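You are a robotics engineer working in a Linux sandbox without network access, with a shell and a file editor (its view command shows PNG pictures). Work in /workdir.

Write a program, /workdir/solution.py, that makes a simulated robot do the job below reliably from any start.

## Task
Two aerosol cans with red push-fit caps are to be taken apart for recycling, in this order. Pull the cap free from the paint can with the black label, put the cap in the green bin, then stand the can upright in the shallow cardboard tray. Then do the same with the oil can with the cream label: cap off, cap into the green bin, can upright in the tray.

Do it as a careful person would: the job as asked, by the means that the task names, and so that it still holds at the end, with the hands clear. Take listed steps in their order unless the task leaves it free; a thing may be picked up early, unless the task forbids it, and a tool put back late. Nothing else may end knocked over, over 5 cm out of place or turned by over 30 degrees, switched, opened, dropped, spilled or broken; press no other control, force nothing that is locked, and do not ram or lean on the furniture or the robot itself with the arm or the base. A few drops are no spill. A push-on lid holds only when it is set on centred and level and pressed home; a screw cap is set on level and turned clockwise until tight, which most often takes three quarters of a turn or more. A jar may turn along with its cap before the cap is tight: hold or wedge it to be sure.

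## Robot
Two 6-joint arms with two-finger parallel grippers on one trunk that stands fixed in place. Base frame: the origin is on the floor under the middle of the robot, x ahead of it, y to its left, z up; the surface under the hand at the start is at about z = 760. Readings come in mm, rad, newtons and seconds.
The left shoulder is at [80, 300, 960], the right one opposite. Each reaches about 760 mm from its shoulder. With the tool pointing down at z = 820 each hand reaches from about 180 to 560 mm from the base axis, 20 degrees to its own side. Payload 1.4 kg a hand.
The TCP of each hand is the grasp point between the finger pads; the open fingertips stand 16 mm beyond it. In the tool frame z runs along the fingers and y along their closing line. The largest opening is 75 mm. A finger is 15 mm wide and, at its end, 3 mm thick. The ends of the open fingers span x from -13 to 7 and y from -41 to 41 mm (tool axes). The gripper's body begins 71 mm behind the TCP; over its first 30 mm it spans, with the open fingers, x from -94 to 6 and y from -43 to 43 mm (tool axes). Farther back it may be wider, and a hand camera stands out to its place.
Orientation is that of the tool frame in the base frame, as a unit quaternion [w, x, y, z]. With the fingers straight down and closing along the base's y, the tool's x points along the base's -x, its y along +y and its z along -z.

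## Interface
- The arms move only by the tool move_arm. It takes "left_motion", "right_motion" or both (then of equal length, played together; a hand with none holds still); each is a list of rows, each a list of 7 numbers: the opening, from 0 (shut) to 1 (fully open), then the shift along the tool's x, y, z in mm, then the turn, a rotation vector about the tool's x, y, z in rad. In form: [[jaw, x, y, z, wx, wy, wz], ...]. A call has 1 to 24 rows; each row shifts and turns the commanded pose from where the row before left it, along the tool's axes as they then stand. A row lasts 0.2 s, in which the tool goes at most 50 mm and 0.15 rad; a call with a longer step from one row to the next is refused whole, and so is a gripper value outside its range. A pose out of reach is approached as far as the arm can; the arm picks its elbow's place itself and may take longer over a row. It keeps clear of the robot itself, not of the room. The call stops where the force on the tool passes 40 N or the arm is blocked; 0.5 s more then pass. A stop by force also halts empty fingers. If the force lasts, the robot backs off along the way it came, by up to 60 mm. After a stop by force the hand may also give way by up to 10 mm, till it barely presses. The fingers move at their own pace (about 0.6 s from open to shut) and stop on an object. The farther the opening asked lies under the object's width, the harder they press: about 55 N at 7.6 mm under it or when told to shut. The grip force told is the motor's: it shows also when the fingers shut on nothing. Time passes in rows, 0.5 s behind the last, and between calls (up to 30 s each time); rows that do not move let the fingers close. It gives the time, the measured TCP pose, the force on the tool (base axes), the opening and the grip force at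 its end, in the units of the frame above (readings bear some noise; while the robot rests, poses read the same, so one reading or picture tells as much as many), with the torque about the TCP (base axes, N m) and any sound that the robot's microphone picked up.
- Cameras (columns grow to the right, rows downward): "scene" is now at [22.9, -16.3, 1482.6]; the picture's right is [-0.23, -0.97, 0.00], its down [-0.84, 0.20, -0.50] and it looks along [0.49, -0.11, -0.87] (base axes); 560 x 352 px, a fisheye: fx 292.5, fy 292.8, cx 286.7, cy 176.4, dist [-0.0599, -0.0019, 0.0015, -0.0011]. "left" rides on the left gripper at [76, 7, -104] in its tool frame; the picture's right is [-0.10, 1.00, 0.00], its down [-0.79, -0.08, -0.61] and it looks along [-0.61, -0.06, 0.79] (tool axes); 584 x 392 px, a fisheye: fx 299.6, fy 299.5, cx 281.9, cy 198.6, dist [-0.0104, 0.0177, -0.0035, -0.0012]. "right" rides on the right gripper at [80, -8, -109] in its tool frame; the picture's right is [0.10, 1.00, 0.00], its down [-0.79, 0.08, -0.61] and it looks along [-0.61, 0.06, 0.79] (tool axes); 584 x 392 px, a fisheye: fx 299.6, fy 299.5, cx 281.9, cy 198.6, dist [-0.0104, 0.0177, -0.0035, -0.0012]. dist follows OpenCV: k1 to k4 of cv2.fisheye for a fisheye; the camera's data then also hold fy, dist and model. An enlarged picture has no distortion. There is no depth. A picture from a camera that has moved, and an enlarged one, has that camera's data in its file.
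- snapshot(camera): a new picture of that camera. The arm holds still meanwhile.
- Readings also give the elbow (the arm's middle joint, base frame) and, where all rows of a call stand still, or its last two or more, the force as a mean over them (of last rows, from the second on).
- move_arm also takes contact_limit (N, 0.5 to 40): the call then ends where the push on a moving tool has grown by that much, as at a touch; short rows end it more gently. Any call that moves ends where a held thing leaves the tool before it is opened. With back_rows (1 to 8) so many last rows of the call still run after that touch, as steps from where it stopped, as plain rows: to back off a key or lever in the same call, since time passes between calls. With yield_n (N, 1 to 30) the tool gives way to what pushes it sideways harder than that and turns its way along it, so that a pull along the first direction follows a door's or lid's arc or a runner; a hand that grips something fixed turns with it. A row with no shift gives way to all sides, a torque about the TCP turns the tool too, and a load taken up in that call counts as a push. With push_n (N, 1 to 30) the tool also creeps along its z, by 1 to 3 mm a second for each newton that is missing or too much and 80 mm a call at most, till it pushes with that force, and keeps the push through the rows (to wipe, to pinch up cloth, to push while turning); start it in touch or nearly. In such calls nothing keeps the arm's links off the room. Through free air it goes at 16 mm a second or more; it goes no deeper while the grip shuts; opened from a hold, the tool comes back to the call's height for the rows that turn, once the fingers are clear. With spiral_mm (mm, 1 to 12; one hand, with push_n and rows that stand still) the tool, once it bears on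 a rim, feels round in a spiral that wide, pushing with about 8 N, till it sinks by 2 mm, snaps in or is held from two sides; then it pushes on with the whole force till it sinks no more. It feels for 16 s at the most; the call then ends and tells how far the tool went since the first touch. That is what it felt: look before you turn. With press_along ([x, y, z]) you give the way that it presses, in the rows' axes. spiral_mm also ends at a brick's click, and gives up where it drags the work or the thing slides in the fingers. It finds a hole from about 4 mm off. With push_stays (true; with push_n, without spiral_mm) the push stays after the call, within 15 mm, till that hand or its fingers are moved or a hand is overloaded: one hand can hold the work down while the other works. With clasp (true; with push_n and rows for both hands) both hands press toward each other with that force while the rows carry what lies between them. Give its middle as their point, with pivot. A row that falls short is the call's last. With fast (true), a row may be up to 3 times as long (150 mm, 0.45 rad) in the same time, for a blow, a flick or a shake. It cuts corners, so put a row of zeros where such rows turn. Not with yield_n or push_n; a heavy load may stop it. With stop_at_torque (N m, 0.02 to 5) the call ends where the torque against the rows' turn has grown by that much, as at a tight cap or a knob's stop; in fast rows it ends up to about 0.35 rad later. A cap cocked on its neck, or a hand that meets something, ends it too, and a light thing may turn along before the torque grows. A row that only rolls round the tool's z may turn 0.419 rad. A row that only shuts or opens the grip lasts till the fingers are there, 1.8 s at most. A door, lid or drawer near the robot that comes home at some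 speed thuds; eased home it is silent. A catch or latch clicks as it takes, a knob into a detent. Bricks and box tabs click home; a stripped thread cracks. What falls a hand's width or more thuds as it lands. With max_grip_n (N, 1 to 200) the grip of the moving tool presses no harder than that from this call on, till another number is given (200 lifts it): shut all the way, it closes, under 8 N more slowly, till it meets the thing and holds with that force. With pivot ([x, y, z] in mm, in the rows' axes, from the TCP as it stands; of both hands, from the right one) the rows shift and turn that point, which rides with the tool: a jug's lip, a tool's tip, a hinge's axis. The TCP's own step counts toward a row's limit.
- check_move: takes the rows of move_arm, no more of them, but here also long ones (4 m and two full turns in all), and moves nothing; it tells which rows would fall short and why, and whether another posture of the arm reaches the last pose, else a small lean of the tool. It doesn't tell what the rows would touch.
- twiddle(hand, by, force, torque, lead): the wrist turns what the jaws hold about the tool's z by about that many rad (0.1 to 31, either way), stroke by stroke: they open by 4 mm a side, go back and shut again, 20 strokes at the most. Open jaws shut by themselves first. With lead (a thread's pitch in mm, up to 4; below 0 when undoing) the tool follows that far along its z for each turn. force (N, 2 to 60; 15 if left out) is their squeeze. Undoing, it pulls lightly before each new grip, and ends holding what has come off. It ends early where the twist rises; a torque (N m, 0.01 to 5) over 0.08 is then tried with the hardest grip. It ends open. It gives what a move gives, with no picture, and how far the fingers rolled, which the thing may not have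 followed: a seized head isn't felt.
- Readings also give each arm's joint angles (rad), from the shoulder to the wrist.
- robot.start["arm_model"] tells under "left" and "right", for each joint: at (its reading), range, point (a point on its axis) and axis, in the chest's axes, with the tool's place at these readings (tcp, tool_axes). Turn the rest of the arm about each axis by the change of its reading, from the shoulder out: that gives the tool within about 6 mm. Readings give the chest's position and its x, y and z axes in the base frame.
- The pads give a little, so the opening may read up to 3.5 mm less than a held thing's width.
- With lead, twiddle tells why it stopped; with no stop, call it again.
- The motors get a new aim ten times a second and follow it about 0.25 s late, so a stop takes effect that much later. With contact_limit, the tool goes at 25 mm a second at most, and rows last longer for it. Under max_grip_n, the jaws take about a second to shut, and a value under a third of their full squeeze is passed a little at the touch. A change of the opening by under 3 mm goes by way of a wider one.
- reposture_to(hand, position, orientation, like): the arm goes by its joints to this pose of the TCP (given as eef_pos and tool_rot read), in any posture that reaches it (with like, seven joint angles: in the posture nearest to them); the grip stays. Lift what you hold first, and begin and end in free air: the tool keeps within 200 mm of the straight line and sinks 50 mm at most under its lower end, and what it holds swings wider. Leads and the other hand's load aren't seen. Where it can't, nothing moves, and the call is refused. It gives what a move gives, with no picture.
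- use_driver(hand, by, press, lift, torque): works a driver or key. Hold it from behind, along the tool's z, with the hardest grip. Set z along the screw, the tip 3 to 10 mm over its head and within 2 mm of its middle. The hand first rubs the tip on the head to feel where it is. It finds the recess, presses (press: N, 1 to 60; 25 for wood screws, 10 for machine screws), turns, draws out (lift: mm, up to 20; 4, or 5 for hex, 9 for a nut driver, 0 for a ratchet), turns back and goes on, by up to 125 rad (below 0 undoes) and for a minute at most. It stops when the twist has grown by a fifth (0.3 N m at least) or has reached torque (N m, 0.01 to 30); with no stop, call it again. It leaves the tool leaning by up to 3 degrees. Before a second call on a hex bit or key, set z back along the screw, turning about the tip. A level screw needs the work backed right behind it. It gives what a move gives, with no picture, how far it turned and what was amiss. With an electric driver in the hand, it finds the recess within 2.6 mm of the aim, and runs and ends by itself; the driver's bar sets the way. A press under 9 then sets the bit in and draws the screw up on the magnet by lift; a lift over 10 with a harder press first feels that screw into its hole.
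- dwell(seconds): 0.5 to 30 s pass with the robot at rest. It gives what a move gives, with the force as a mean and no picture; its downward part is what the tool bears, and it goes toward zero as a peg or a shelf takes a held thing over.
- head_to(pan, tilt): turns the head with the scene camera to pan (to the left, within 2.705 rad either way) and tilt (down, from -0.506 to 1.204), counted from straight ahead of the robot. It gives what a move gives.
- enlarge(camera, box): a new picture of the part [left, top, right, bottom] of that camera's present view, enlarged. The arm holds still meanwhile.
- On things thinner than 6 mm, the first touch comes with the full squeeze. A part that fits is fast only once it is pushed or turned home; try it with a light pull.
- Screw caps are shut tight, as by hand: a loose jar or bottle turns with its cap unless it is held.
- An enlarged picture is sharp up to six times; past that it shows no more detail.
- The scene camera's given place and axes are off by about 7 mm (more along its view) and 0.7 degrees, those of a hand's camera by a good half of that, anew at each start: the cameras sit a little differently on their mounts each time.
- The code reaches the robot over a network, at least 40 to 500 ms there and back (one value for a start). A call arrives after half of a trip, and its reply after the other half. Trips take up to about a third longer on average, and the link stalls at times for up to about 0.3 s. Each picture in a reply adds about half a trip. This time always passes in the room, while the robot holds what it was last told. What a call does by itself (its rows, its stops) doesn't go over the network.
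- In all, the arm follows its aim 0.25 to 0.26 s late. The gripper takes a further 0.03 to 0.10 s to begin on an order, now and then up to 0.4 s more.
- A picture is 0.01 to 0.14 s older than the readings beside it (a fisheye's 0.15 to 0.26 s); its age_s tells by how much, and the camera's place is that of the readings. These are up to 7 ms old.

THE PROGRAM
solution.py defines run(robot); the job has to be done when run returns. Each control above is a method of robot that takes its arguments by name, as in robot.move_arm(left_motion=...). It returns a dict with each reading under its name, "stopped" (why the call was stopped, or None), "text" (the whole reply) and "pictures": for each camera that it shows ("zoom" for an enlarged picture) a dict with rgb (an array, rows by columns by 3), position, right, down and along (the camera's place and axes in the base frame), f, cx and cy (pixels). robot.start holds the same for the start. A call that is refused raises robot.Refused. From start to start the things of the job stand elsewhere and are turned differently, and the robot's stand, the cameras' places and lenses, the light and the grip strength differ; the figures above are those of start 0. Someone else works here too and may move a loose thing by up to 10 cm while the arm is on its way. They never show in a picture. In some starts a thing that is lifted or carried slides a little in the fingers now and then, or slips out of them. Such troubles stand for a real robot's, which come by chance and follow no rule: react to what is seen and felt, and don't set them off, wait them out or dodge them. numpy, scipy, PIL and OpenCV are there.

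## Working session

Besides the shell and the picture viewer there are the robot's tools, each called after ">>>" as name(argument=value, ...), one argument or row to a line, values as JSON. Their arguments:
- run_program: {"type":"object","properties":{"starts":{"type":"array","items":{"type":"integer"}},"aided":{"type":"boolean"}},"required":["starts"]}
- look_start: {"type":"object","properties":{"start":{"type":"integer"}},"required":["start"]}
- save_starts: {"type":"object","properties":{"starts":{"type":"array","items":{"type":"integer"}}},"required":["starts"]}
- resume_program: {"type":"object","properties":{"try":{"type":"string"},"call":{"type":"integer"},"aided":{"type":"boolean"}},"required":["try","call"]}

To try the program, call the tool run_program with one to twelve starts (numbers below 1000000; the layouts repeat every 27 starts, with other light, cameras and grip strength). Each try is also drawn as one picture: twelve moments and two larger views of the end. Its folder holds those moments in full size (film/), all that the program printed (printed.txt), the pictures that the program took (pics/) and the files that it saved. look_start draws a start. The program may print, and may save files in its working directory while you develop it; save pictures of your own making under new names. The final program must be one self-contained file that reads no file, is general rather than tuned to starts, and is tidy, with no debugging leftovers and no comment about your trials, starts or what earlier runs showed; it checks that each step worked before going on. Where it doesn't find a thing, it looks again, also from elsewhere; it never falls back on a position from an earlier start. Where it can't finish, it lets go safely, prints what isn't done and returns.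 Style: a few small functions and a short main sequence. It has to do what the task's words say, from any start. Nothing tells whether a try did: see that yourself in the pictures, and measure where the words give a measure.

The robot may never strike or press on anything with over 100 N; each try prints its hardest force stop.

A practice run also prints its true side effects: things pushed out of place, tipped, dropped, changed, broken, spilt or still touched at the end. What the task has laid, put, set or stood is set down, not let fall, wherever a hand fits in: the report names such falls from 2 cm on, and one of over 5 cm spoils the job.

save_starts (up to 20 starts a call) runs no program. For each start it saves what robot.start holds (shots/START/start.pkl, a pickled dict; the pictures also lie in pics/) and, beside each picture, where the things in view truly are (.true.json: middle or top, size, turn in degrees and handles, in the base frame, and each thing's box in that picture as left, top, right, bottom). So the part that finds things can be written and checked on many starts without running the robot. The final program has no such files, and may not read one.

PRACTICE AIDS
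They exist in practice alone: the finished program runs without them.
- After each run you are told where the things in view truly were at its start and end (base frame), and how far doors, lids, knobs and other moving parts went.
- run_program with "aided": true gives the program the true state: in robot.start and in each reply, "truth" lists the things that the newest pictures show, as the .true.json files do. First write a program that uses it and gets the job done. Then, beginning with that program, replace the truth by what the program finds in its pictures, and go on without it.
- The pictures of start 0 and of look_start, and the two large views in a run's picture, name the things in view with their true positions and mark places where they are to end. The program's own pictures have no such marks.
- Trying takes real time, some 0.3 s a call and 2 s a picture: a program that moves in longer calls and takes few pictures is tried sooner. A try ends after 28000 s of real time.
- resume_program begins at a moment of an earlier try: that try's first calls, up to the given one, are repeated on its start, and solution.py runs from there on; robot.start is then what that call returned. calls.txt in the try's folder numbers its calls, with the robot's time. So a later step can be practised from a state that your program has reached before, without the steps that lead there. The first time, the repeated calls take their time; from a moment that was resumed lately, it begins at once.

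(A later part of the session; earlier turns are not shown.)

View /workdir/pics/a.png

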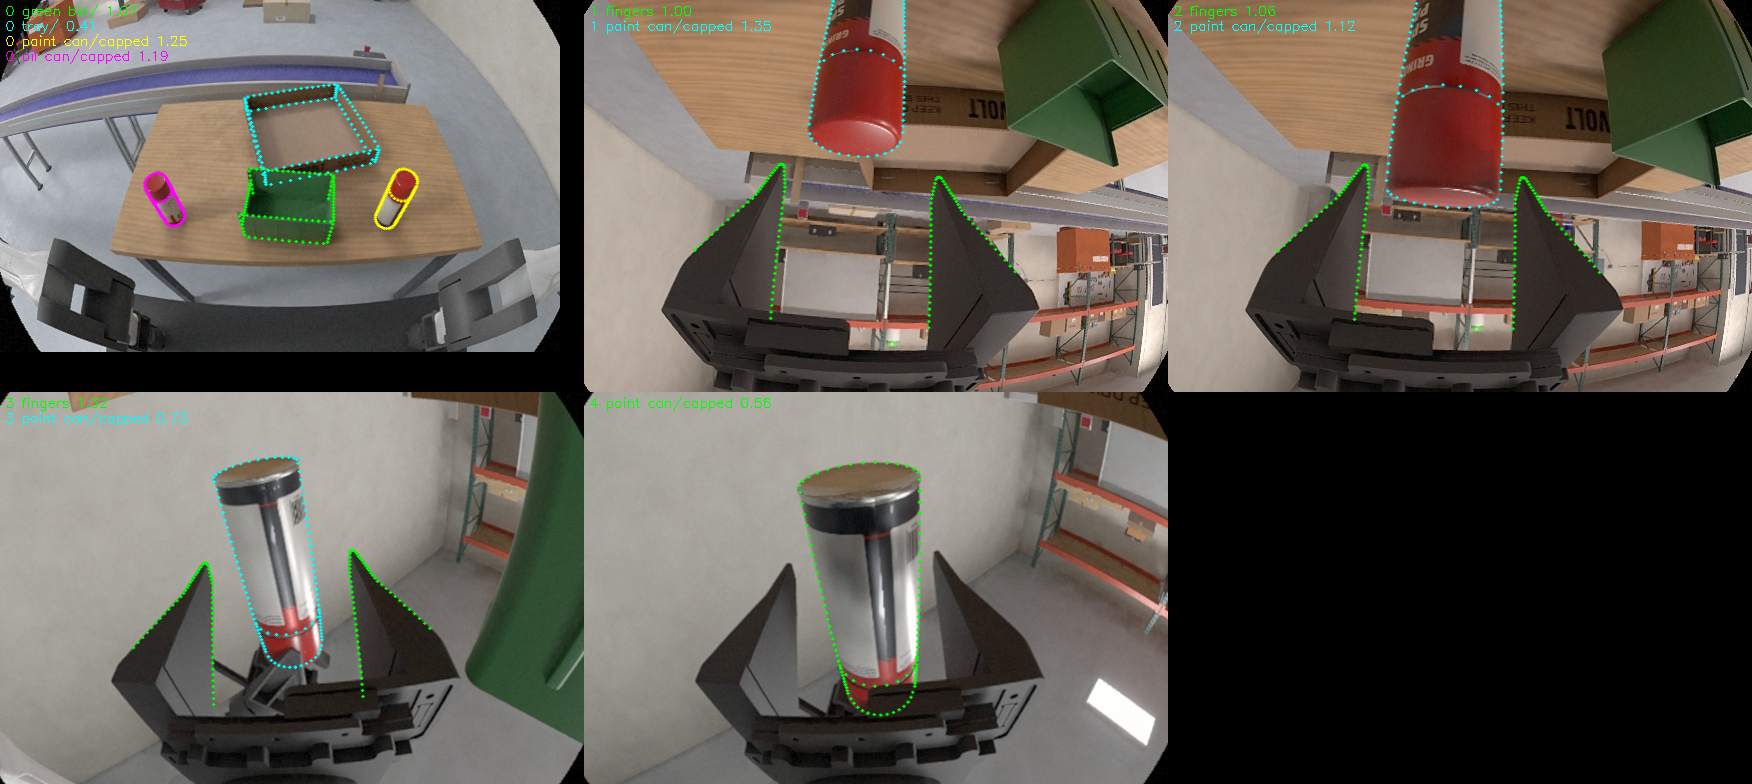

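```bash
cd /workdir/dev; ls; wc -l p?_*.py dbg.py; cat mk.sh; cat p1_head.py p2_*.py
```

```text
dbg.py
e1.py
e2.py
e3.py
e4.py
e5.py
f1.txt
f2.txt
kin.py
lib0.py
mk.sh
old
p1_head.py
p2_vision.py
p3_world.py
p4_plan.py
p5_robot.py
p6_see.py
p7_steps.py
sub.py
t_fake.py
t_finger.py
t_finger2.py
t_lay.py
t_plan.py
t_plate.py
t_scene.py
v1.py
v2.py
v3.py
v4.py
v5.py
vis.py
vw.py
  101 p1_head.py
  183 p2_vision.py
  194 p3_world.py
  166 p4_plan.py
  156 p5_robot.py
  153 p6_see.py
  234 p7_steps.py
   81 dbg.py
 1268 total
#!/bin/bash
# ./mk.sh [extra debug parts]
cd /workdir/dev; cat p[1-7]_*.py "$@" > ../solution.py; python -c "import ast;ast.parse(open('../solution.py').read())"; wc -l ../solution.py
"""Pulls the caps off two aerosol cans, bins the caps and stands the cans in the tray.

One hand lifts a can by its cap, the other grips its foot, and they pull apart. The first hand
sets the cap down in the bin, takes the can back and stands it in the tray. What a hand can't
bring to its place goes to the other one by way of the table. After any trouble the robot looks
at the scene anew and carries on from what it finds.

Lengths are in mm and angles in rad, in the base frame. A pose is a 4 x 4 matrix, and most
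functions also take whole stacks of poses. The pose of a can, cap or box has its origin in the
middle of the foot and its z along the axis.
"""
from dataclasses import dataclass, replace

import cv2
import numpy as np
from scipy.spatial import ConvexHull
from scipy.spatial.transform import Rotation, Slerp

TABLE = 760.0
RADIUS = 33.0
rng = np.random.default_rng(0)


class Trouble(Exception):
    """A step did not work out; the scene has to be looked at anew."""


# ---------------------------------------------------------------- poses

def vec(x, y, z):
    return np.stack(np.broadcast_arrays(x, y, z), -1).astype(float)


def shift(x=0.0, y=0.0, z=0.0):
    offset = vec(x, y, z)
    pose = np.tile(np.eye(4), offset.shape[:-1] + (1, 1))
    pose[..., :3, 3] = offset
    return pose


def turn(axis, angle):
    i, j = {"x": (1, 2), "y": (2, 0), "z": (0, 1)}[axis]
    pose = np.tile(np.eye(4), np.shape(angle) + (1, 1))
    pose[..., i, i] = pose[..., j, j] = np.cos(angle)
    pose[..., j, i] = np.sin(angle)
    pose[..., i, j] = -np.sin(angle)
    return pose


def make_pose(position, axes):
    pose = shift(*np.moveaxis(position, -1, 0))
    pose[..., :3, :3] = axes
    return pose


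def tip(point, about_x, about_y):
    """A tilt about a point."""
    return shift(*point) @ turn("x", about_x) @ turn("y", about_y) @ shift(*-point)


def aim(heading, pitch):
    """A tool that points toward a heading and down by a pitch, its jaws level."""
    return turn("z", heading) @ turn("y", np.pi / 2 + pitch)


def carry(pose, points):
    """Points (n, 3) given in a frame, or in each of a stack of frames, in the base frame."""
    return points @ np.swapaxes(pose[..., :3, :3], -1, -2) + pose[..., None, :3, 3]


def inverse(pose):
    return np.linalg.inv(pose)


def norm(vectors):
    return np.sqrt((vectors * vectors).sum(-1))


def grid(*axes):
    """All combinations of the values, one flat array for each axis."""
    return [a.ravel() for a in np.meshgrid(*axes, indexing="ij")]


def best_index(values):
    return np.unravel_index(np.argmax(values), values.shape)


def search(merit, seeds, spread, rounds=5, brood=400):
    """Improves on rows of numbers in ever finer steps; returns the best merit and its row."""
    trials = seeds
    for stage in np.linspace(0, 1, rounds):
        merits = np.concatenate([merit(part, stage) for part in np.array_split(trials, 1 + len(trials) // 1500)])
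        elite = trials[np.argsort(-merits)[:int(brood * (0.12 - 0.1 * stage))]]
        first, second, third = elite[rng.integers(len(elite), size=(3, brood))]
        noise = rng.normal(size=first.shape) * rng.uniform(0.2, 1, (brood, 1)) * spread * 0.06 ** stage
        trials = np.vstack([elite, first + noise + (second - third) * rng.uniform(0, 0.7, (brood, 1))])
    return merits.max(), elite[0]


def scatter(middle, spread, count=1500):
    return rng.normal(middle, spread, (count, len(spread)))


# ---------------------------------------------------------------- pictures

def project(picture, points):
    """Pixel columns and rows at which points show."""
    axes = np.stack([picture["right"], picture["down"], picture["along"]], 1)
    x, y, z = np.moveaxis(((points - picture["position"]) @ axes).astype(np.float32), -1, 0)
    off = np.sqrt(x * x + y * y) + 1e-6
    angle = np.arctan2(off, z)
    bent = np.minimum(angle, 1.3)
    scale = angle * np.polyval([*picture["dist"][::-1], 1], bent * bent) / off
    return np.stack([picture["cx"] + picture["f"] * x * scale, picture["cy"] + picture["fy"] * y * scale], -1)


def on_level(picture, mask, level):
    """The points at a height that the pixels of a mask show, as far as they are near."""
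    x = (columns - picture["cx"]) / picture["f"]
    y = (rows - picture["cy"]) / picture["fy"]
    angle = off = np.hypot(x, y) + 1e-9
    for _ in range(6):
        angle = off / np.polyval([*picture["dist"][::-1], 1], angle * angle)
    rays = vec(x * np.sin(angle) / off, y * np.sin(angle) / off, np.cos(angle))
    rays = rays @ np.stack([picture["right"], picture["down"], picture["along"]])
    rays = rays[rays[:, 2] < -0.2]
    points = picture["position"] + rays * (level - picture["position"][2]) / rays[:, 2:]
    return points[norm(points[:, :2]) < 1400]


def sample(image, pixels):
    """The image's values at rows of pixels; zero outside it."""
    return cv2.remap(image, pixels.astype(np.float32), None, cv2.INTER_LINEAR)


def tint(picture, colour):
    """How much each pixel has of a colour, from 0 to 1."""
    rgb = cv2.GaussianBlur(picture["rgb"].astype(np.float32), (0, 0), 0.7)
    r, g, b = np.moveaxis(rgb, -1, 0)
    total = r + g + b + 30
    if colour == "red":
        level = (np.minimum(r - g, r - 2 * g + b) / total - 0.04) / 0.25
    elif colour == "green":
        level = ((g - np.maximum(r, b)) / total - 0.01) / 0.12
    elif colour == "brown":
        level = (np.minimum(r - g, 1.5 * (g - b)) / total - 0.02) / 0.05
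    else:
        level = 1 - np.log(total / 60) / 2.5
    return np.clip(level, 0, 1)


def patches(picture, colour, least=20):
    """Masks of the patches of a colour, the largest first."""
    mask = (tint(picture, colour) > 0.5) & (picture["hidden"] == 0)
    _, labels, stats, _ = cv2.connectedComponentsWithStats(mask.astype(np.uint8))
    areas = stats[1:, cv2.CC_STAT_AREA]
    return [labels == 1 + i for i in np.argsort(-areas) if areas[i] >= least]


def hide(picture, points, rim=2):
    """Leaves the convex shape of these points out of all later searches in a picture."""
    hull = cv2.convexHull(np.round(project(picture, points)).astype(np.int32))
    cv2.fillConvexPoly(picture["hidden"], hull, 1)
    cv2.polylines(picture["hidden"], [hull], True, 1, 2 * rim)


def edge_maps(picture, colour):
    """For each pixel, the direction of any edge and the direction in which a colour grows."""
    image = cv2.GaussianBlur(np.log(picture["rgb"].astype(np.float32) + 20), (0, 0), 0.8)
    image = 2 * image - 1.4 * image.mean(-1, keepdims=True)
    gy, gx = np.gradient(image, axis=(0, 1))
    strength = np.sqrt((gx * gx + gy * gy).sum(-1))
    weight = 1 / (strength * strength + 0.05 ** 2) * (0.6 + np.minimum(strength, 0.4))
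    cy, cx = np.gradient(tint(picture, colour))
    maps = np.dstack([(gx * gx - gy * gy).sum(-1) * weight, 2 * (gx * gy).sum(-1) * weight, cx, cy])
    return maps * (picture["hidden"] == 0)[..., None]


def outline_scores(picture, maps, outline):
    """How well outlines lie on edges. An outline is points, its direction at each, and the
    weights there of any edge and of an edge of the colour."""
    points, tangents, plain, coloured = outline
    pixels = project(picture, points)
    along = project(picture, points + tangents) - pixels
    along /= norm(along)[..., None] + 1e-9
    nx, ny = along[..., 1], -along[..., 0]
    seen = sample(maps, pixels)
    edge = seen[..., 0] * (nx * nx - ny * ny) + seen[..., 1] * 2 * nx * ny
    inward = seen[..., 2] * nx + seen[..., 3] * ny
    return (plain * edge + coloured * 5 * inward).mean(-1)


def fit(picture, colour, outline, place, seeds, spread, blur=3.0):
    """Searches, from coarse to fine, for the numbers from which place makes the pose whose
    outline fits best. Returns the score of the outline's part in view, the pose and the numbers."""
    maps, eye, blurred = edge_maps(picture, colour), picture["position"], {}

    def merit(trials, stage):
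        if stage not in blurred:
            sigma = blur * (0.6 / blur) ** stage
            blurred[stage] = cv2.GaussianBlur(maps, (0, 0), sigma) * np.hypot(sigma, 1.3) / 1.43
        unlikely = (((trials - seeds.mean(0)) / seeds.std(0)) ** 2).sum(-1)
        return outline_scores(picture, blurred[stage], outline(eye, place(*trials.T))) - 0.002 * unlikely

    score, numbers = search(merit, seeds, spread, rounds=12, brood=500)
    pose = place(*numbers[:, None])
    in_view = sample(1 - picture["hidden"], project(picture, outline(eye, pose)[0])).mean()
    return score / max(in_view, 0.4), pose[0], numbers


# ---------------------------------------------------------------- outlines

FINGER_EDGE = np.array([[-43, 0, -43], [-23, 0, -11.7], [-6.2, 0, 11.7], [7, 0, 13.3],
                        [7, 2.4, 14], [7, 5, 0], [7, 7.1, -12.5], [7, 21.6, -47.2]])


def join(parts):
    """One outline from parts (points, tangents, plain weight, colour weight)."""
    return [np.concatenate([np.broadcast_to(part[i], part[0].shape[:3 if i < 2 else 2])
                            for part in parts], 1) for i in range(4)]


def line(start, end, count, plain, coloured):
    steps = (np.arange(count)[:, None] + 0.5) / count
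    run = (end - start)[:, None]
    return start[:, None] + steps * run, run / norm(run)[..., None], plain, coloured


def finger_outline(_eye, tools):
    """The open fingers, as their hand's camera sees them."""
    parts = []
    for side in (1, -1):
        corners = carry(tools, ((FINGER_EDGE + [0, 37.5, 0]) * [1, side, 1])[::side])
        parts += [line(corners[:, i], corners[:, i + 1], count, 1.0, -1.0)
                  for i, count in enumerate((12, 10, 6, 3, 6, 6, 12)[::side])]
    return join(parts)


def box_outline(eye, poses, size, front, coloured):
    """An open box, whose wall at +x is front high: its rim, its walls' lower edges, its corners."""
    corners = np.array([[1, -1, 1], [1, 1, 1], [-1, 1, 1], [-1, -1, 1]]) * size * [0.5, 0.5, 1]
    rim = carry(poses, corners - np.sign(corners) * [2, 2, 0])
    low = carry(poses, np.minimum(corners - np.sign(corners) * [2, 2, 0], [np.inf, np.inf, front]))
    foot = carry(poses, corners * [1, 1, 0] - np.sign(corners) * [3, 3, 0])
    outer = np.cross(np.roll(rim, -1, 1) - rim, eye - rim)[..., 2:] < 0
    parts = []
    for i, top in enumerate((low, rim, rim, rim)):
        j, near, side = (i + 1) % 4, outer[:, i], 1.0 * outer[:, i] - outer[:, i - 1]
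        parts += [line(top[:, i], top[:, j], 16, 1.0, coloured * ~near),
                  line(foot[:, i], foot[:, j], 12, np.where(near | (not coloured), 0.7, 0), coloured * near),
                  line(rim[:, i], foot[:, i], 6, 0.3 + 0.5 * abs(side), coloured * side)]
    return join(parts)


def round_outline(eye, poses, sides, rings):
    """A body of revolution. Sides are (radius, height, radius, height, points, red); rings are
    (radius, height, kind, points, red), of the kinds "top", "foot", "band" and "cup"."""
    axis, foot = poses[:, :3, 2], poses[:, :3, 3]
    above = ((eye - foot) * axis).sum(-1)
    front = eye - foot - above[:, None] * axis
    distance = norm(front) + 1e-6
    front, across = front / distance[:, None], np.cross(axis, front) / distance[:, None]
    graze = np.arccos(np.minimum(RADIUS / distance, 1))[:, None]

    def spoke(angle):
        return np.cos(angle)[..., None] * front[:, None] + np.sin(angle)[..., None] * across[:, None]

    def at(radius, height, angle):
        return (foot + height * axis)[:, None] + radius * spoke(angle)

    parts = []
    for r0, h0, r1, h1, count, red in sides:
        parts += [line(at(r0, h0, graze)[:, 0], at(r1, h1, graze)[:, 0], count, 1.0, red),
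                  line(at(r1, h1, -graze)[:, 0], at(r0, h0, -graze)[:, 0], count, 1.0, red)]
    for radius, height, kind, count, red in rings:
        higher = (above > height)[:, None]
        far = {"top": higher, "foot": ~higher}.get(kind, np.zeros_like(higher))
        span = np.pi if kind == "cup" else 0.9 * np.where(far, np.pi - graze, graze)
        angle = np.pi * far + span * np.linspace(-1, 1, count)
        sense = np.where(far != (kind == "top"), -1, 1)[..., None]
        parts.append((at(radius, height, angle), sense * spoke(angle + np.pi / 2),
                      1.0 * higher if kind == "cup" else 1.0, red))
    return join(parts)
```

```bash
cd /workdir/dev; cat p3_world.py p4_plan.py
```

```text
# ---------------------------------------------------------------- the things

@dataclass
class Solid:
    """A block with rounded corners on the foot of its pose."""
    pose: np.ndarray
    half: tuple
    radius: float
    height: float

    def gap(self, points):
        x, y, z = np.tensordot(self.pose[:3, :3], points - self.pose[:3, 3], (0, -1)).astype(np.float32)
        side = outside(abs(x) - self.half[0], abs(y) - self.half[1]) - self.radius
        return outside(side, abs(z - self.height / 2) - self.height / 2)


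def outside(first, second):
    """The signed distance from a corner, given those from its two faces."""
    return np.sqrt(np.maximum(first, 0) ** 2 + np.maximum(second, 0) ** 2) + np.minimum(np.maximum(first, second), 0)


@dataclass
class Balls:
    centres: np.ndarray
    radii: np.ndarray

    def gap(self, points):
        squares = ((points * points).sum(-1)[..., None] + (self.centres ** 2).sum(-1)[..., None, :]
                   - 2 * points @ np.swapaxes(self.centres, -1, -2))
        return (np.sqrt(abs(squares)) - self.radii).min(-1)


@dataclass(eq=False)
class Box:
    """The bin or the tray. Front is the height of one end wall."""
    name: str
    size: tuple
    front: float
    floor: float
    green: bool
    pose: np.ndarray = None

    def solids(self):
        x, y, height = self.size[0] / 2, self.size[1] / 2, self.size[2]
        return [Solid(self.pose @ shift(x - 3), (3, y), 0, self.front), Solid(self.pose @ shift(3 - x), (3, y), 0, height),
                *[Solid(self.pose @ shift(y=side * (y - 3)), (x, 3), 0, height) for side in (1, -1)]]

    def depth(self, points):
        """How far inside its walls points lie."""
        local = (points - self.pose[:3, 3]) @ self.pose[:3, :3]
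        return (np.array(self.size[:2]) / 2 - 6 - abs(local[..., :2])).min(-1)

    def outline(self, eye, poses):
        return box_outline(eye, poses, self.size, self.front, self.green)


@dataclass(eq=False)
class Thing:
    """A can ("capped" or "bare") or a loose "cap". Rim is the height of its straight wall, and
    banded says that it is red just under the rim."""
    name: str
    kind: str
    rim: float
    height: float
    banded: bool
    pose: np.ndarray = None
    done: bool = False

    def solids(self):
        return [Solid(self.pose, (0, 0), RADIUS, self.height)]

    def middle(self):
        return self.pose[:3, 3] + self.pose[:3, 2] * self.height / 2

    def upright(self):
        return self.pose[2, 2] > 0.9

    def hull(self):
        """Points on its surface, in its own frame."""
        angle, level = grid(np.arange(8) * np.pi / 4, np.linspace(0, self.height, 2 + int(self.height / 60)))
        return vec(RADIUS * np.cos(angle), RADIUS * np.sin(angle), level)

    def outline(self, eye, poses):
        rim, top = self.rim, self.height
        if self.kind == "cap":
            return round_outline(eye, poses, [(33, 0, 32, top - 3, 10, 1)],
                                 [(33, 0, "foot", 12, 1), (31, top - 1, "top", 14, 1)])
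        sides, rings = [(33, 0, 33, rim, 22, 0)], [(33, 1, "foot", 14, 0)]
        if self.kind == "capped":
            sides += [(33, rim, 32, top - 3, 10, 1)]
            rings += [(33, rim, "band", 10, 0 if self.banded else 1), (31, top - 1, "top", 14, 1)]
        else:
            rings += [(33, rim, "band", 12, 0), (15, rim + 21, "cup", 10, 0)]
        return round_outline(eye, poses, sides, rings)


# ---------------------------------------------------------------- the arms
# A posture is (yaw, reach, height, pitch, swing, roll): where the last joint lies round the
# arm's first axis, and how the hand is turned there.

SIDE = {"left": 1, "right": -1}
MOUNT = {hand: shift(60, 300 * side, 960) for hand, side in SIDE.items()}
TRUNK = [Solid(shift(40, 0, 860), (120, 420), 0, 35), Solid(shift(-45, 0, 890), (0, 0), 50, 700),
         *[Solid(mount @ shift(z=-70), (0, 0), 50, 110) for mount in MOUNT.values()]]
SHOULDER, UPPER_ARM, FOREARM, CRANK, WRIST = 20.0, 264.0, 252.3, 0.24, 73.8
HAND = shift(44, 0, 166.6)
JOINTS_LOW = np.array([-2.5, -1.48, 0.30, -1.50, -1.48, -2.0])
JOINTS_HIGH = np.array([2.5, 2.0, 2.98, 1.50, 1.48, 2.0])
FINGER = np.array([  # balls: x, z, the finger's thickness there, radius
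    [0, 9, 4, 7], [-1, -8, 7, 8], [-15, -8, 7, 8], [-2, -25, 13, 9], [-17, -25, 13, 9], [-32, -25, 12, 9],
    [-6, -42, 22, 13], [-28, -42, 22, 13], [-50, -42, 22, 13],
    *[[x, -57, 28, 14] for x in (-7, -27, -47, -66, -85)]], float)
PALM = np.array([  # balls: x, y, z, radius
    *[[x, y, -76, 12] for x in (-85, -58, -32, -6) for y in (-33, 0, 33)],
    [-44, 0, -105, 32], [-44, 0, -135, 32], [-44, 0, -166, 36],
    [10, 0, -118, 11], [35, 0, -118, 11], [60, 0, -118, 12], [87, 0, -116, 22]], float)


def posture_of(hand, tool):
    last = inverse(MOUNT[hand]) @ tool @ inverse(HAND)
    x, y, height = np.moveaxis(last[..., :3, 3], -1, 0)
    yaw = np.arctan2(y, x)
    axes = turn("z", -yaw) @ last
    pitch = np.arctan2(axes[..., 0, 2], axes[..., 2, 2]) % (2 * np.pi)
    swing = np.arcsin(np.clip(axes[..., 1, 2], -1, 1))
    roll = np.arctan2(axes[..., 1, 0], axes[..., 1, 1])
    return np.stack([yaw, np.hypot(x, y), height, pitch, swing, roll], -1)


def tool_at(hand, posture):
    yaw, reach, height, pitch, swing, roll = np.moveaxis(posture, -1, 0)
    return (MOUNT[hand] @ turn("z", yaw) @ shift(reach, 0, height) @ turn("y", pitch)
            @ turn("x", -swing) @ turn("z", roll) @ HAND)


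def joints_at(posture):
    """The joint angles, and the distance from the shoulder to the wrist."""
    yaw, reach, height, pitch, swing, roll = np.moveaxis(posture, -1, 0)
    out, up = reach - SHOULDER - WRIST * np.sin(pitch), height - WRIST * np.cos(pitch)
    cosine = (out ** 2 + up ** 2 - UPPER_ARM ** 2 - FOREARM ** 2) / (2 * UPPER_ARM * FOREARM)
    bend = np.arccos(np.clip(cosine, -1, 1))
    lift = np.arctan2(out, up) - np.arctan2(FOREARM * np.sin(bend), UPPER_ARM + FOREARM * np.cos(bend))
    return np.stack([yaw, lift, bend + CRANK, pitch - lift - bend - CRANK, swing, roll], -1), np.hypot(out, up)


def slack(posture):
    """How far the arm is from its limits: 1 is ample, and below zero it can't go."""
    joints, stretch = joints_at(posture)
    angles = np.minimum(joints - JOINTS_LOW, JOINTS_HIGH - joints).min(-1)
    return np.minimum(angles / 0.2, (UPPER_ARM + FOREARM - 5 - stretch) / 40)


def arm_balls(hand, posture, opening=75):
    """Balls that cover the hand, the wrist and the forearm."""
    x, z, thickness, radius = FINGER.T
    y = opening / 2 + thickness - radius
    local = np.vstack([vec(x, y, z), vec(x, -y, z), PALM[:, :3]])
    yaw, reach, height, pitch = np.moveaxis(posture, -1, 0)[:4]
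    plane = MOUNT[hand] @ turn("z", yaw)
    wrist = carry(plane @ shift(reach, 0, height) @ turn("y", pitch), vec([-55, 0], 0, [-5, -WRIST]))
    elbow = carry(plane @ shift(SHOULDER) @ turn("y", joints_at(posture)[0][..., 1]), vec(0, 0, [UPPER_ARM]))
    forearm = wrist[..., 1:, :] + np.linspace(0.25, 1, 4)[:, None] * (elbow - wrist[..., 1:, :])
    return Balls(np.concatenate([carry(tool_at(hand, posture), local), wrist, forearm], -2),
                 np.concatenate([radius, radius, PALM[:, 3], [42, 42], [45] * 4]))


def clearance(hand, posture, solids, load=None):
    """The least gap between the arm, with the points of its load, and the table or a solid."""
    balls = arm_balls(hand, posture, 75 if load is None else 65)
    points, radii = balls.centres, balls.radii
    fingers = 10 * (radii < 10)
    gap = (points[..., 2] - TABLE - radii + fingers).min(-1)
    if load is not None:
        points = np.concatenate([points, carry(tool_at(hand, posture), load)], -2)
        radii = np.concatenate([radii, np.zeros(len(load))])
    for solid in [*TRUNK, *solids]:
        gap = np.minimum(gap, (solid.gap(points) - radii).min(-1))
    return gap


def ease(hand, tools, moves, solids, load=None, tight=10.0, ample=35.0):
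    """How easy tool poses are for an arm, also after each of the moves (up, back) from there.
    1 is easy; at zero or below they are out of reach or too tight."""
    result = np.ones(tools.shape[:-2])
    for up, back in [(0, 0), *moves]:
        good = result > 0
        posture = posture_of(hand, shift(z=up) @ tools[good] @ shift(z=-back))
        value = np.minimum(slack(posture), 1 - 0.1 * posture[:, 4] ** 2)
        room = (clearance(hand, posture[value > 0], solids, load) - tight) / (ample - tight)
        value[value > 0] = np.minimum(value[value > 0], room)
        result[good] = np.minimum(result[good], value)
    return result


# ---------------------------------------------------------------- planning

HEADINGS = turn("z", np.radians(np.arange(0, 360, 8)))
STAND_OFF = 105.0
FOOT_GRIP = shift(z=42) @ aim(0, 0)
OVER_BIN, OVER_TRAY, OVER_TABLE = 130.0, 100.0, 50.0


def grips(thing):
    """Ways to grip a thing, the best first: tool poses in its frame, for a heading of zero."""
    if thing.kind == "cap":
        ways = [(pitch, thing.height / 2) for pitch in range(-180, 180, 15)]
    elif thing.kind == "bare":
        ways = [(pitch, thing.rim - 26) for pitch in (35, 45, 25, 15)]
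    elif thing.upright():
        ways = [(pitch, thing.height - 24) for pitch in (50, 40, 60, 30, 20)]
    else:
        ways = [(12, thing.rim - 28)]
    return np.array([shift(z=height) @ aim(0, np.radians(pitch)) for pitch, height in ways])


def reach(arm, poses, ways, solids, rise=OVER_TABLE):
    """Tool poses for each pose of a thing, way to grip it and heading, and the ease of each."""
    tools = poses[..., None, None, :, :] @ HEADINGS @ ways[:, None]
    moves = [(0, STAND_OFF / 2), (0, STAND_OFF), (rise / 2, 0), (rise, 0)]
    return tools, ease(arm.hand, tools, moves, solids) * (1 - 0.1 * np.arange(len(ways)) / len(ways))[:, None]


def plan_stand(arm, points, ways, solids, rise):
    """For each point and way to grip, the best tool pose that stands a thing there, and its ease."""
    room = (np.min([solid.gap(points) for solid in solids], 0) - RADIUS - 5) / 30
    tools, eases = reach(arm, shift(*points.T), ways, solids, rise)
    tools = np.take_along_axis(tools, eases.argmax(2)[..., None, None, None], 2)[:, :, 0]
    return tools, np.minimum(eases.max(2), room[:, None])


def plan_tray(cell, arm, can, ways):
    """For each way to grip a can, the best tool pose that stands it in the tray, and its ease."""
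    x, y = grid(*[np.linspace(-140, 140, 15)] * 2)
    points = carry(cell.tray.pose, vec(x, y, cell.tray.floor))
    points = points[norm(points - MOUNT[arm.hand][:3, 3]) < 820]
    if not len(points):
        return ways, np.zeros(len(ways))
    tools, eases = plan_stand(arm, points, ways, cell.solids(can), OVER_TRAY)
    away = norm(points - MOUNT[cell.other(arm).hand][:3, 3])
    best = (np.minimum(eases, 0.8) + (eases > 0.4) * away[:, None] / 1500).argmax(0)
    return tools[best, range(len(ways))], eases[best, range(len(ways))]


def plan_relay(cell, arm, taker):
    """A tool pose that stands the arm's load on the table where the taker can pick it up."""
    thing, solids = arm.load, cell.solids(arm.load)
    x, y = grid(np.arange(200, 760, 25), np.arange(-500, 501, 25))
    points = vec(x, y, TABLE)
    points = points[(cell.table_depth(points) > 70) & (cell.bin.depth(points) < 0) & (cell.tray.depth(points) < 0)]
    points = points[np.min([solid.gap(points) for solid in solids], 0) > RADIUS + 10]
    tools, eases = plan_stand(arm, points, arm.grip[None], solids, OVER_TABLE)
    points, tools, eases = points[eases[:, 0] > 0], tools[eases > 0], eases[eases > 0]
    if not len(points):
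        raise Trouble(f"no free place on the table for the {thing.name}")
    picks = plan_stand(taker, points, grips(replace(thing, pose=np.eye(4))), solids, OVER_TABLE)[1].max(1)
    both = np.minimum(eases, picks)
    return tools[np.argmax(np.minimum(both, 0.7) + (both > 0) - norm(points - arm.tool[:3, 3]) / 2000)]


def plan_bin(cell, arm, cap, grip):
    """A tool pose that puts a cap so gripped on the bin's floor, and its ease. The first cap
    goes toward one end, to leave room for the second."""
    load, solids = carry(inverse(grip), cap.hull()), cell.solids(cap)
    moves = [(OVER_BIN * share, 0) for share in (0.3, 0.6, 1)]
    first = not any(each.done for _, each in cell.jobs)

    def place(x, y, lean_x, lean_y, heading):
        tools = cell.bin.pose @ shift(x, y) @ turn("x", lean_x) @ turn("y", lean_y) @ aim(heading, np.pi / 2)
        return shift(z=cell.bin.pose[2, 3] + cell.bin.floor - carry(tools, load)[..., 2].min(-1)) @ tools

    def merit(trials, _stage):
        tools = place(*trials.T)
        value = np.minimum(ease(arm.hand, tools, moves, solids, load, 2, 18), cell.bin.depth(tools[:, :3, 3]) / 30)
        return value + (value > 0) * (1 + first * abs(trials[:, 0]) / 120)

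    seeds = rng.uniform([-70, -35, -0.5, -0.6, 1.3], [70, 35, 0.5, 0.6, 1.85], (5000, 5))
    seeds[::2, 4] *= -1
    tool = place(*search(merit, seeds, [12, 8, 0.12, 0.12, 0.08])[1][:, None])
    return tool[0], ease(arm.hand, tool, moves, solids, load, 2, 18)[0]


def peril(cell, points):
    """How bad it would be to lose a thing at these points: high up, off the table or over the bin."""
    return (np.maximum(points[..., 2] - TABLE, 0) / 600 + np.clip((90 - cell.table_depth(points)) / 200, 0, 1)
            + 0.2 * np.clip(cell.bin.depth(points) / 70 + 1, 0, 1))


def plan_meeting(cell, carrier, way):
    """Tool poses at which the other hand can grip the carrier's load in a way, and their merit."""
    taker, solids, load = cell.other(carrier), cell.solids(carrier.load), carrier.load_points()
    parting = (0, STAND_OFF) if carrier.holds_foot() else (70, 0)

    def place(x, y, z, heading, skew):
        poses = shift(x, y, z) @ turn("z", heading)
        return poses @ carrier.grip, poses @ turn("z", np.pi + skew) @ way

    def merit(trials, _stage):
        held, taken = place(*trials.T)
        value = np.minimum(ease(carrier.hand, held, [(-15, 0), parting], solids, load),
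                           ease(taker.hand, taken, [(-15, 0), (0, STAND_OFF)], solids))
        good = value > 0
        first = arm_balls(carrier.hand, posture_of(carrier.hand, held[good]))
        second = arm_balls(taker.hand, posture_of(taker.hand, taken[good]))
        value[good] = np.minimum(value[good], (first.gap(second.centres) - second.radii).min(-1) / 14)
        cost = peril(cell, trials[:, :3]) + norm(held[:, :3, 3] - carrier.tool[:3, 3]) / 2000
        return np.where(value > 0, 3 + np.minimum(value, 0.8) - cost, value)

    seeds = rng.uniform([220, -300, 800, 0.3, -0.9], [650, 300, 1020, 2.3, 0.9], (6000, 5))
    seeds[:, 3] *= -SIDE[carrier.hand]
    value, numbers = search(merit, seeds, [40, 40, 20, 0.15, 0.15])
    return (value, *place(*numbers))


def plan_aside(cell, arm, busy):
    """A tool pose near by at which an arm keeps its load upright and well clear of busy balls."""
    solids, load = cell.solids(arm.load), arm.load_points()

    def place(x, y, z, heading):
        return shift(x, y, z) @ turn("z", heading) @ arm.grip

    def merit(trials, _stage):
        tools = place(*trials.T)
        value = np.minimum(ease(arm.hand, tools, [], solids, load), ease(arm.hand, tools, [], [busy], load, 30, 70))
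        cost = peril(cell, trials[:, :3]) + norm(tools[:, :3, 3] - arm.tool[:3, 3]) / 1000
        return np.where(value > 0, 3 + np.minimum(value, 0.8) - cost, value)

    seeds = rng.uniform([200, -100, 800, -1.6], [700, 650, 1050, 0.8], (3000, 4))
    return place(*search(merit, seeds * [1, SIDE[arm.hand], 1, SIDE[arm.hand]], [40, 40, 20, 0.15])[1])


def plan_route(cell, arm, goal):
    """Tool poses along a short, clear way to a goal."""
    start, end = posture_of(arm.hand, arm.tool), posture_of(arm.hand, goal)
    solids, load = [*cell.solids(arm.load), *cell.other(arm).solids()], arm.load_points()
    spread = np.tile([0.4, 150, 150, 0.4, 0.3, 0.1], 2)

    def path(bends, count):
        t = np.linspace(0, 1, count)[:, None]
        return start + t * (end - start) + 3 * t * (1 - t) * ((1 - t) * bends[..., None, :6] + t * bends[..., None, 6:])

    def merit(bends, _stage):
        postures = path(bends, 30)
        tools = tool_at(arm.hand, postures)
        gaps = clearance(arm.hand, postures, solids, load)
        cost = (norm(np.diff(tools[..., :3, 3], axis=1)).sum(1) / 1000 + 0.02 * ((bends / spread) ** 2).sum(1)
                + (np.maximum(55 - gaps, 0) ** 2).mean(1) / 500 + np.maximum(25 - gaps, 0).max(1) / 10
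                + 5 * np.maximum(0.25 - slack(postures), 0).max(1))
        if arm.load:
            cost += peril(cell, tools[..., :3, 3]).mean(1)
        return -cost

    for daring in (1, 2, 3):
        seeds = scatter(np.tile([0, -30, 100, 0, 0, 0], 2), spread, 200 * daring) * rng.uniform(0, daring, (200 * daring, 1))
        postures = path(search(merit, seeds, spread / 2, rounds=4 + daring, brood=80 * daring)[1], 60)
        gaps = clearance(arm.hand, postures, solids, load)
        if gaps.min() > min(28 - 7 * daring, gaps[0] - 4, gaps[-1] - 4):
            return tool_at(arm.hand, postures)
    raise Trouble(f"no clear way for the {arm.hand} arm")
```

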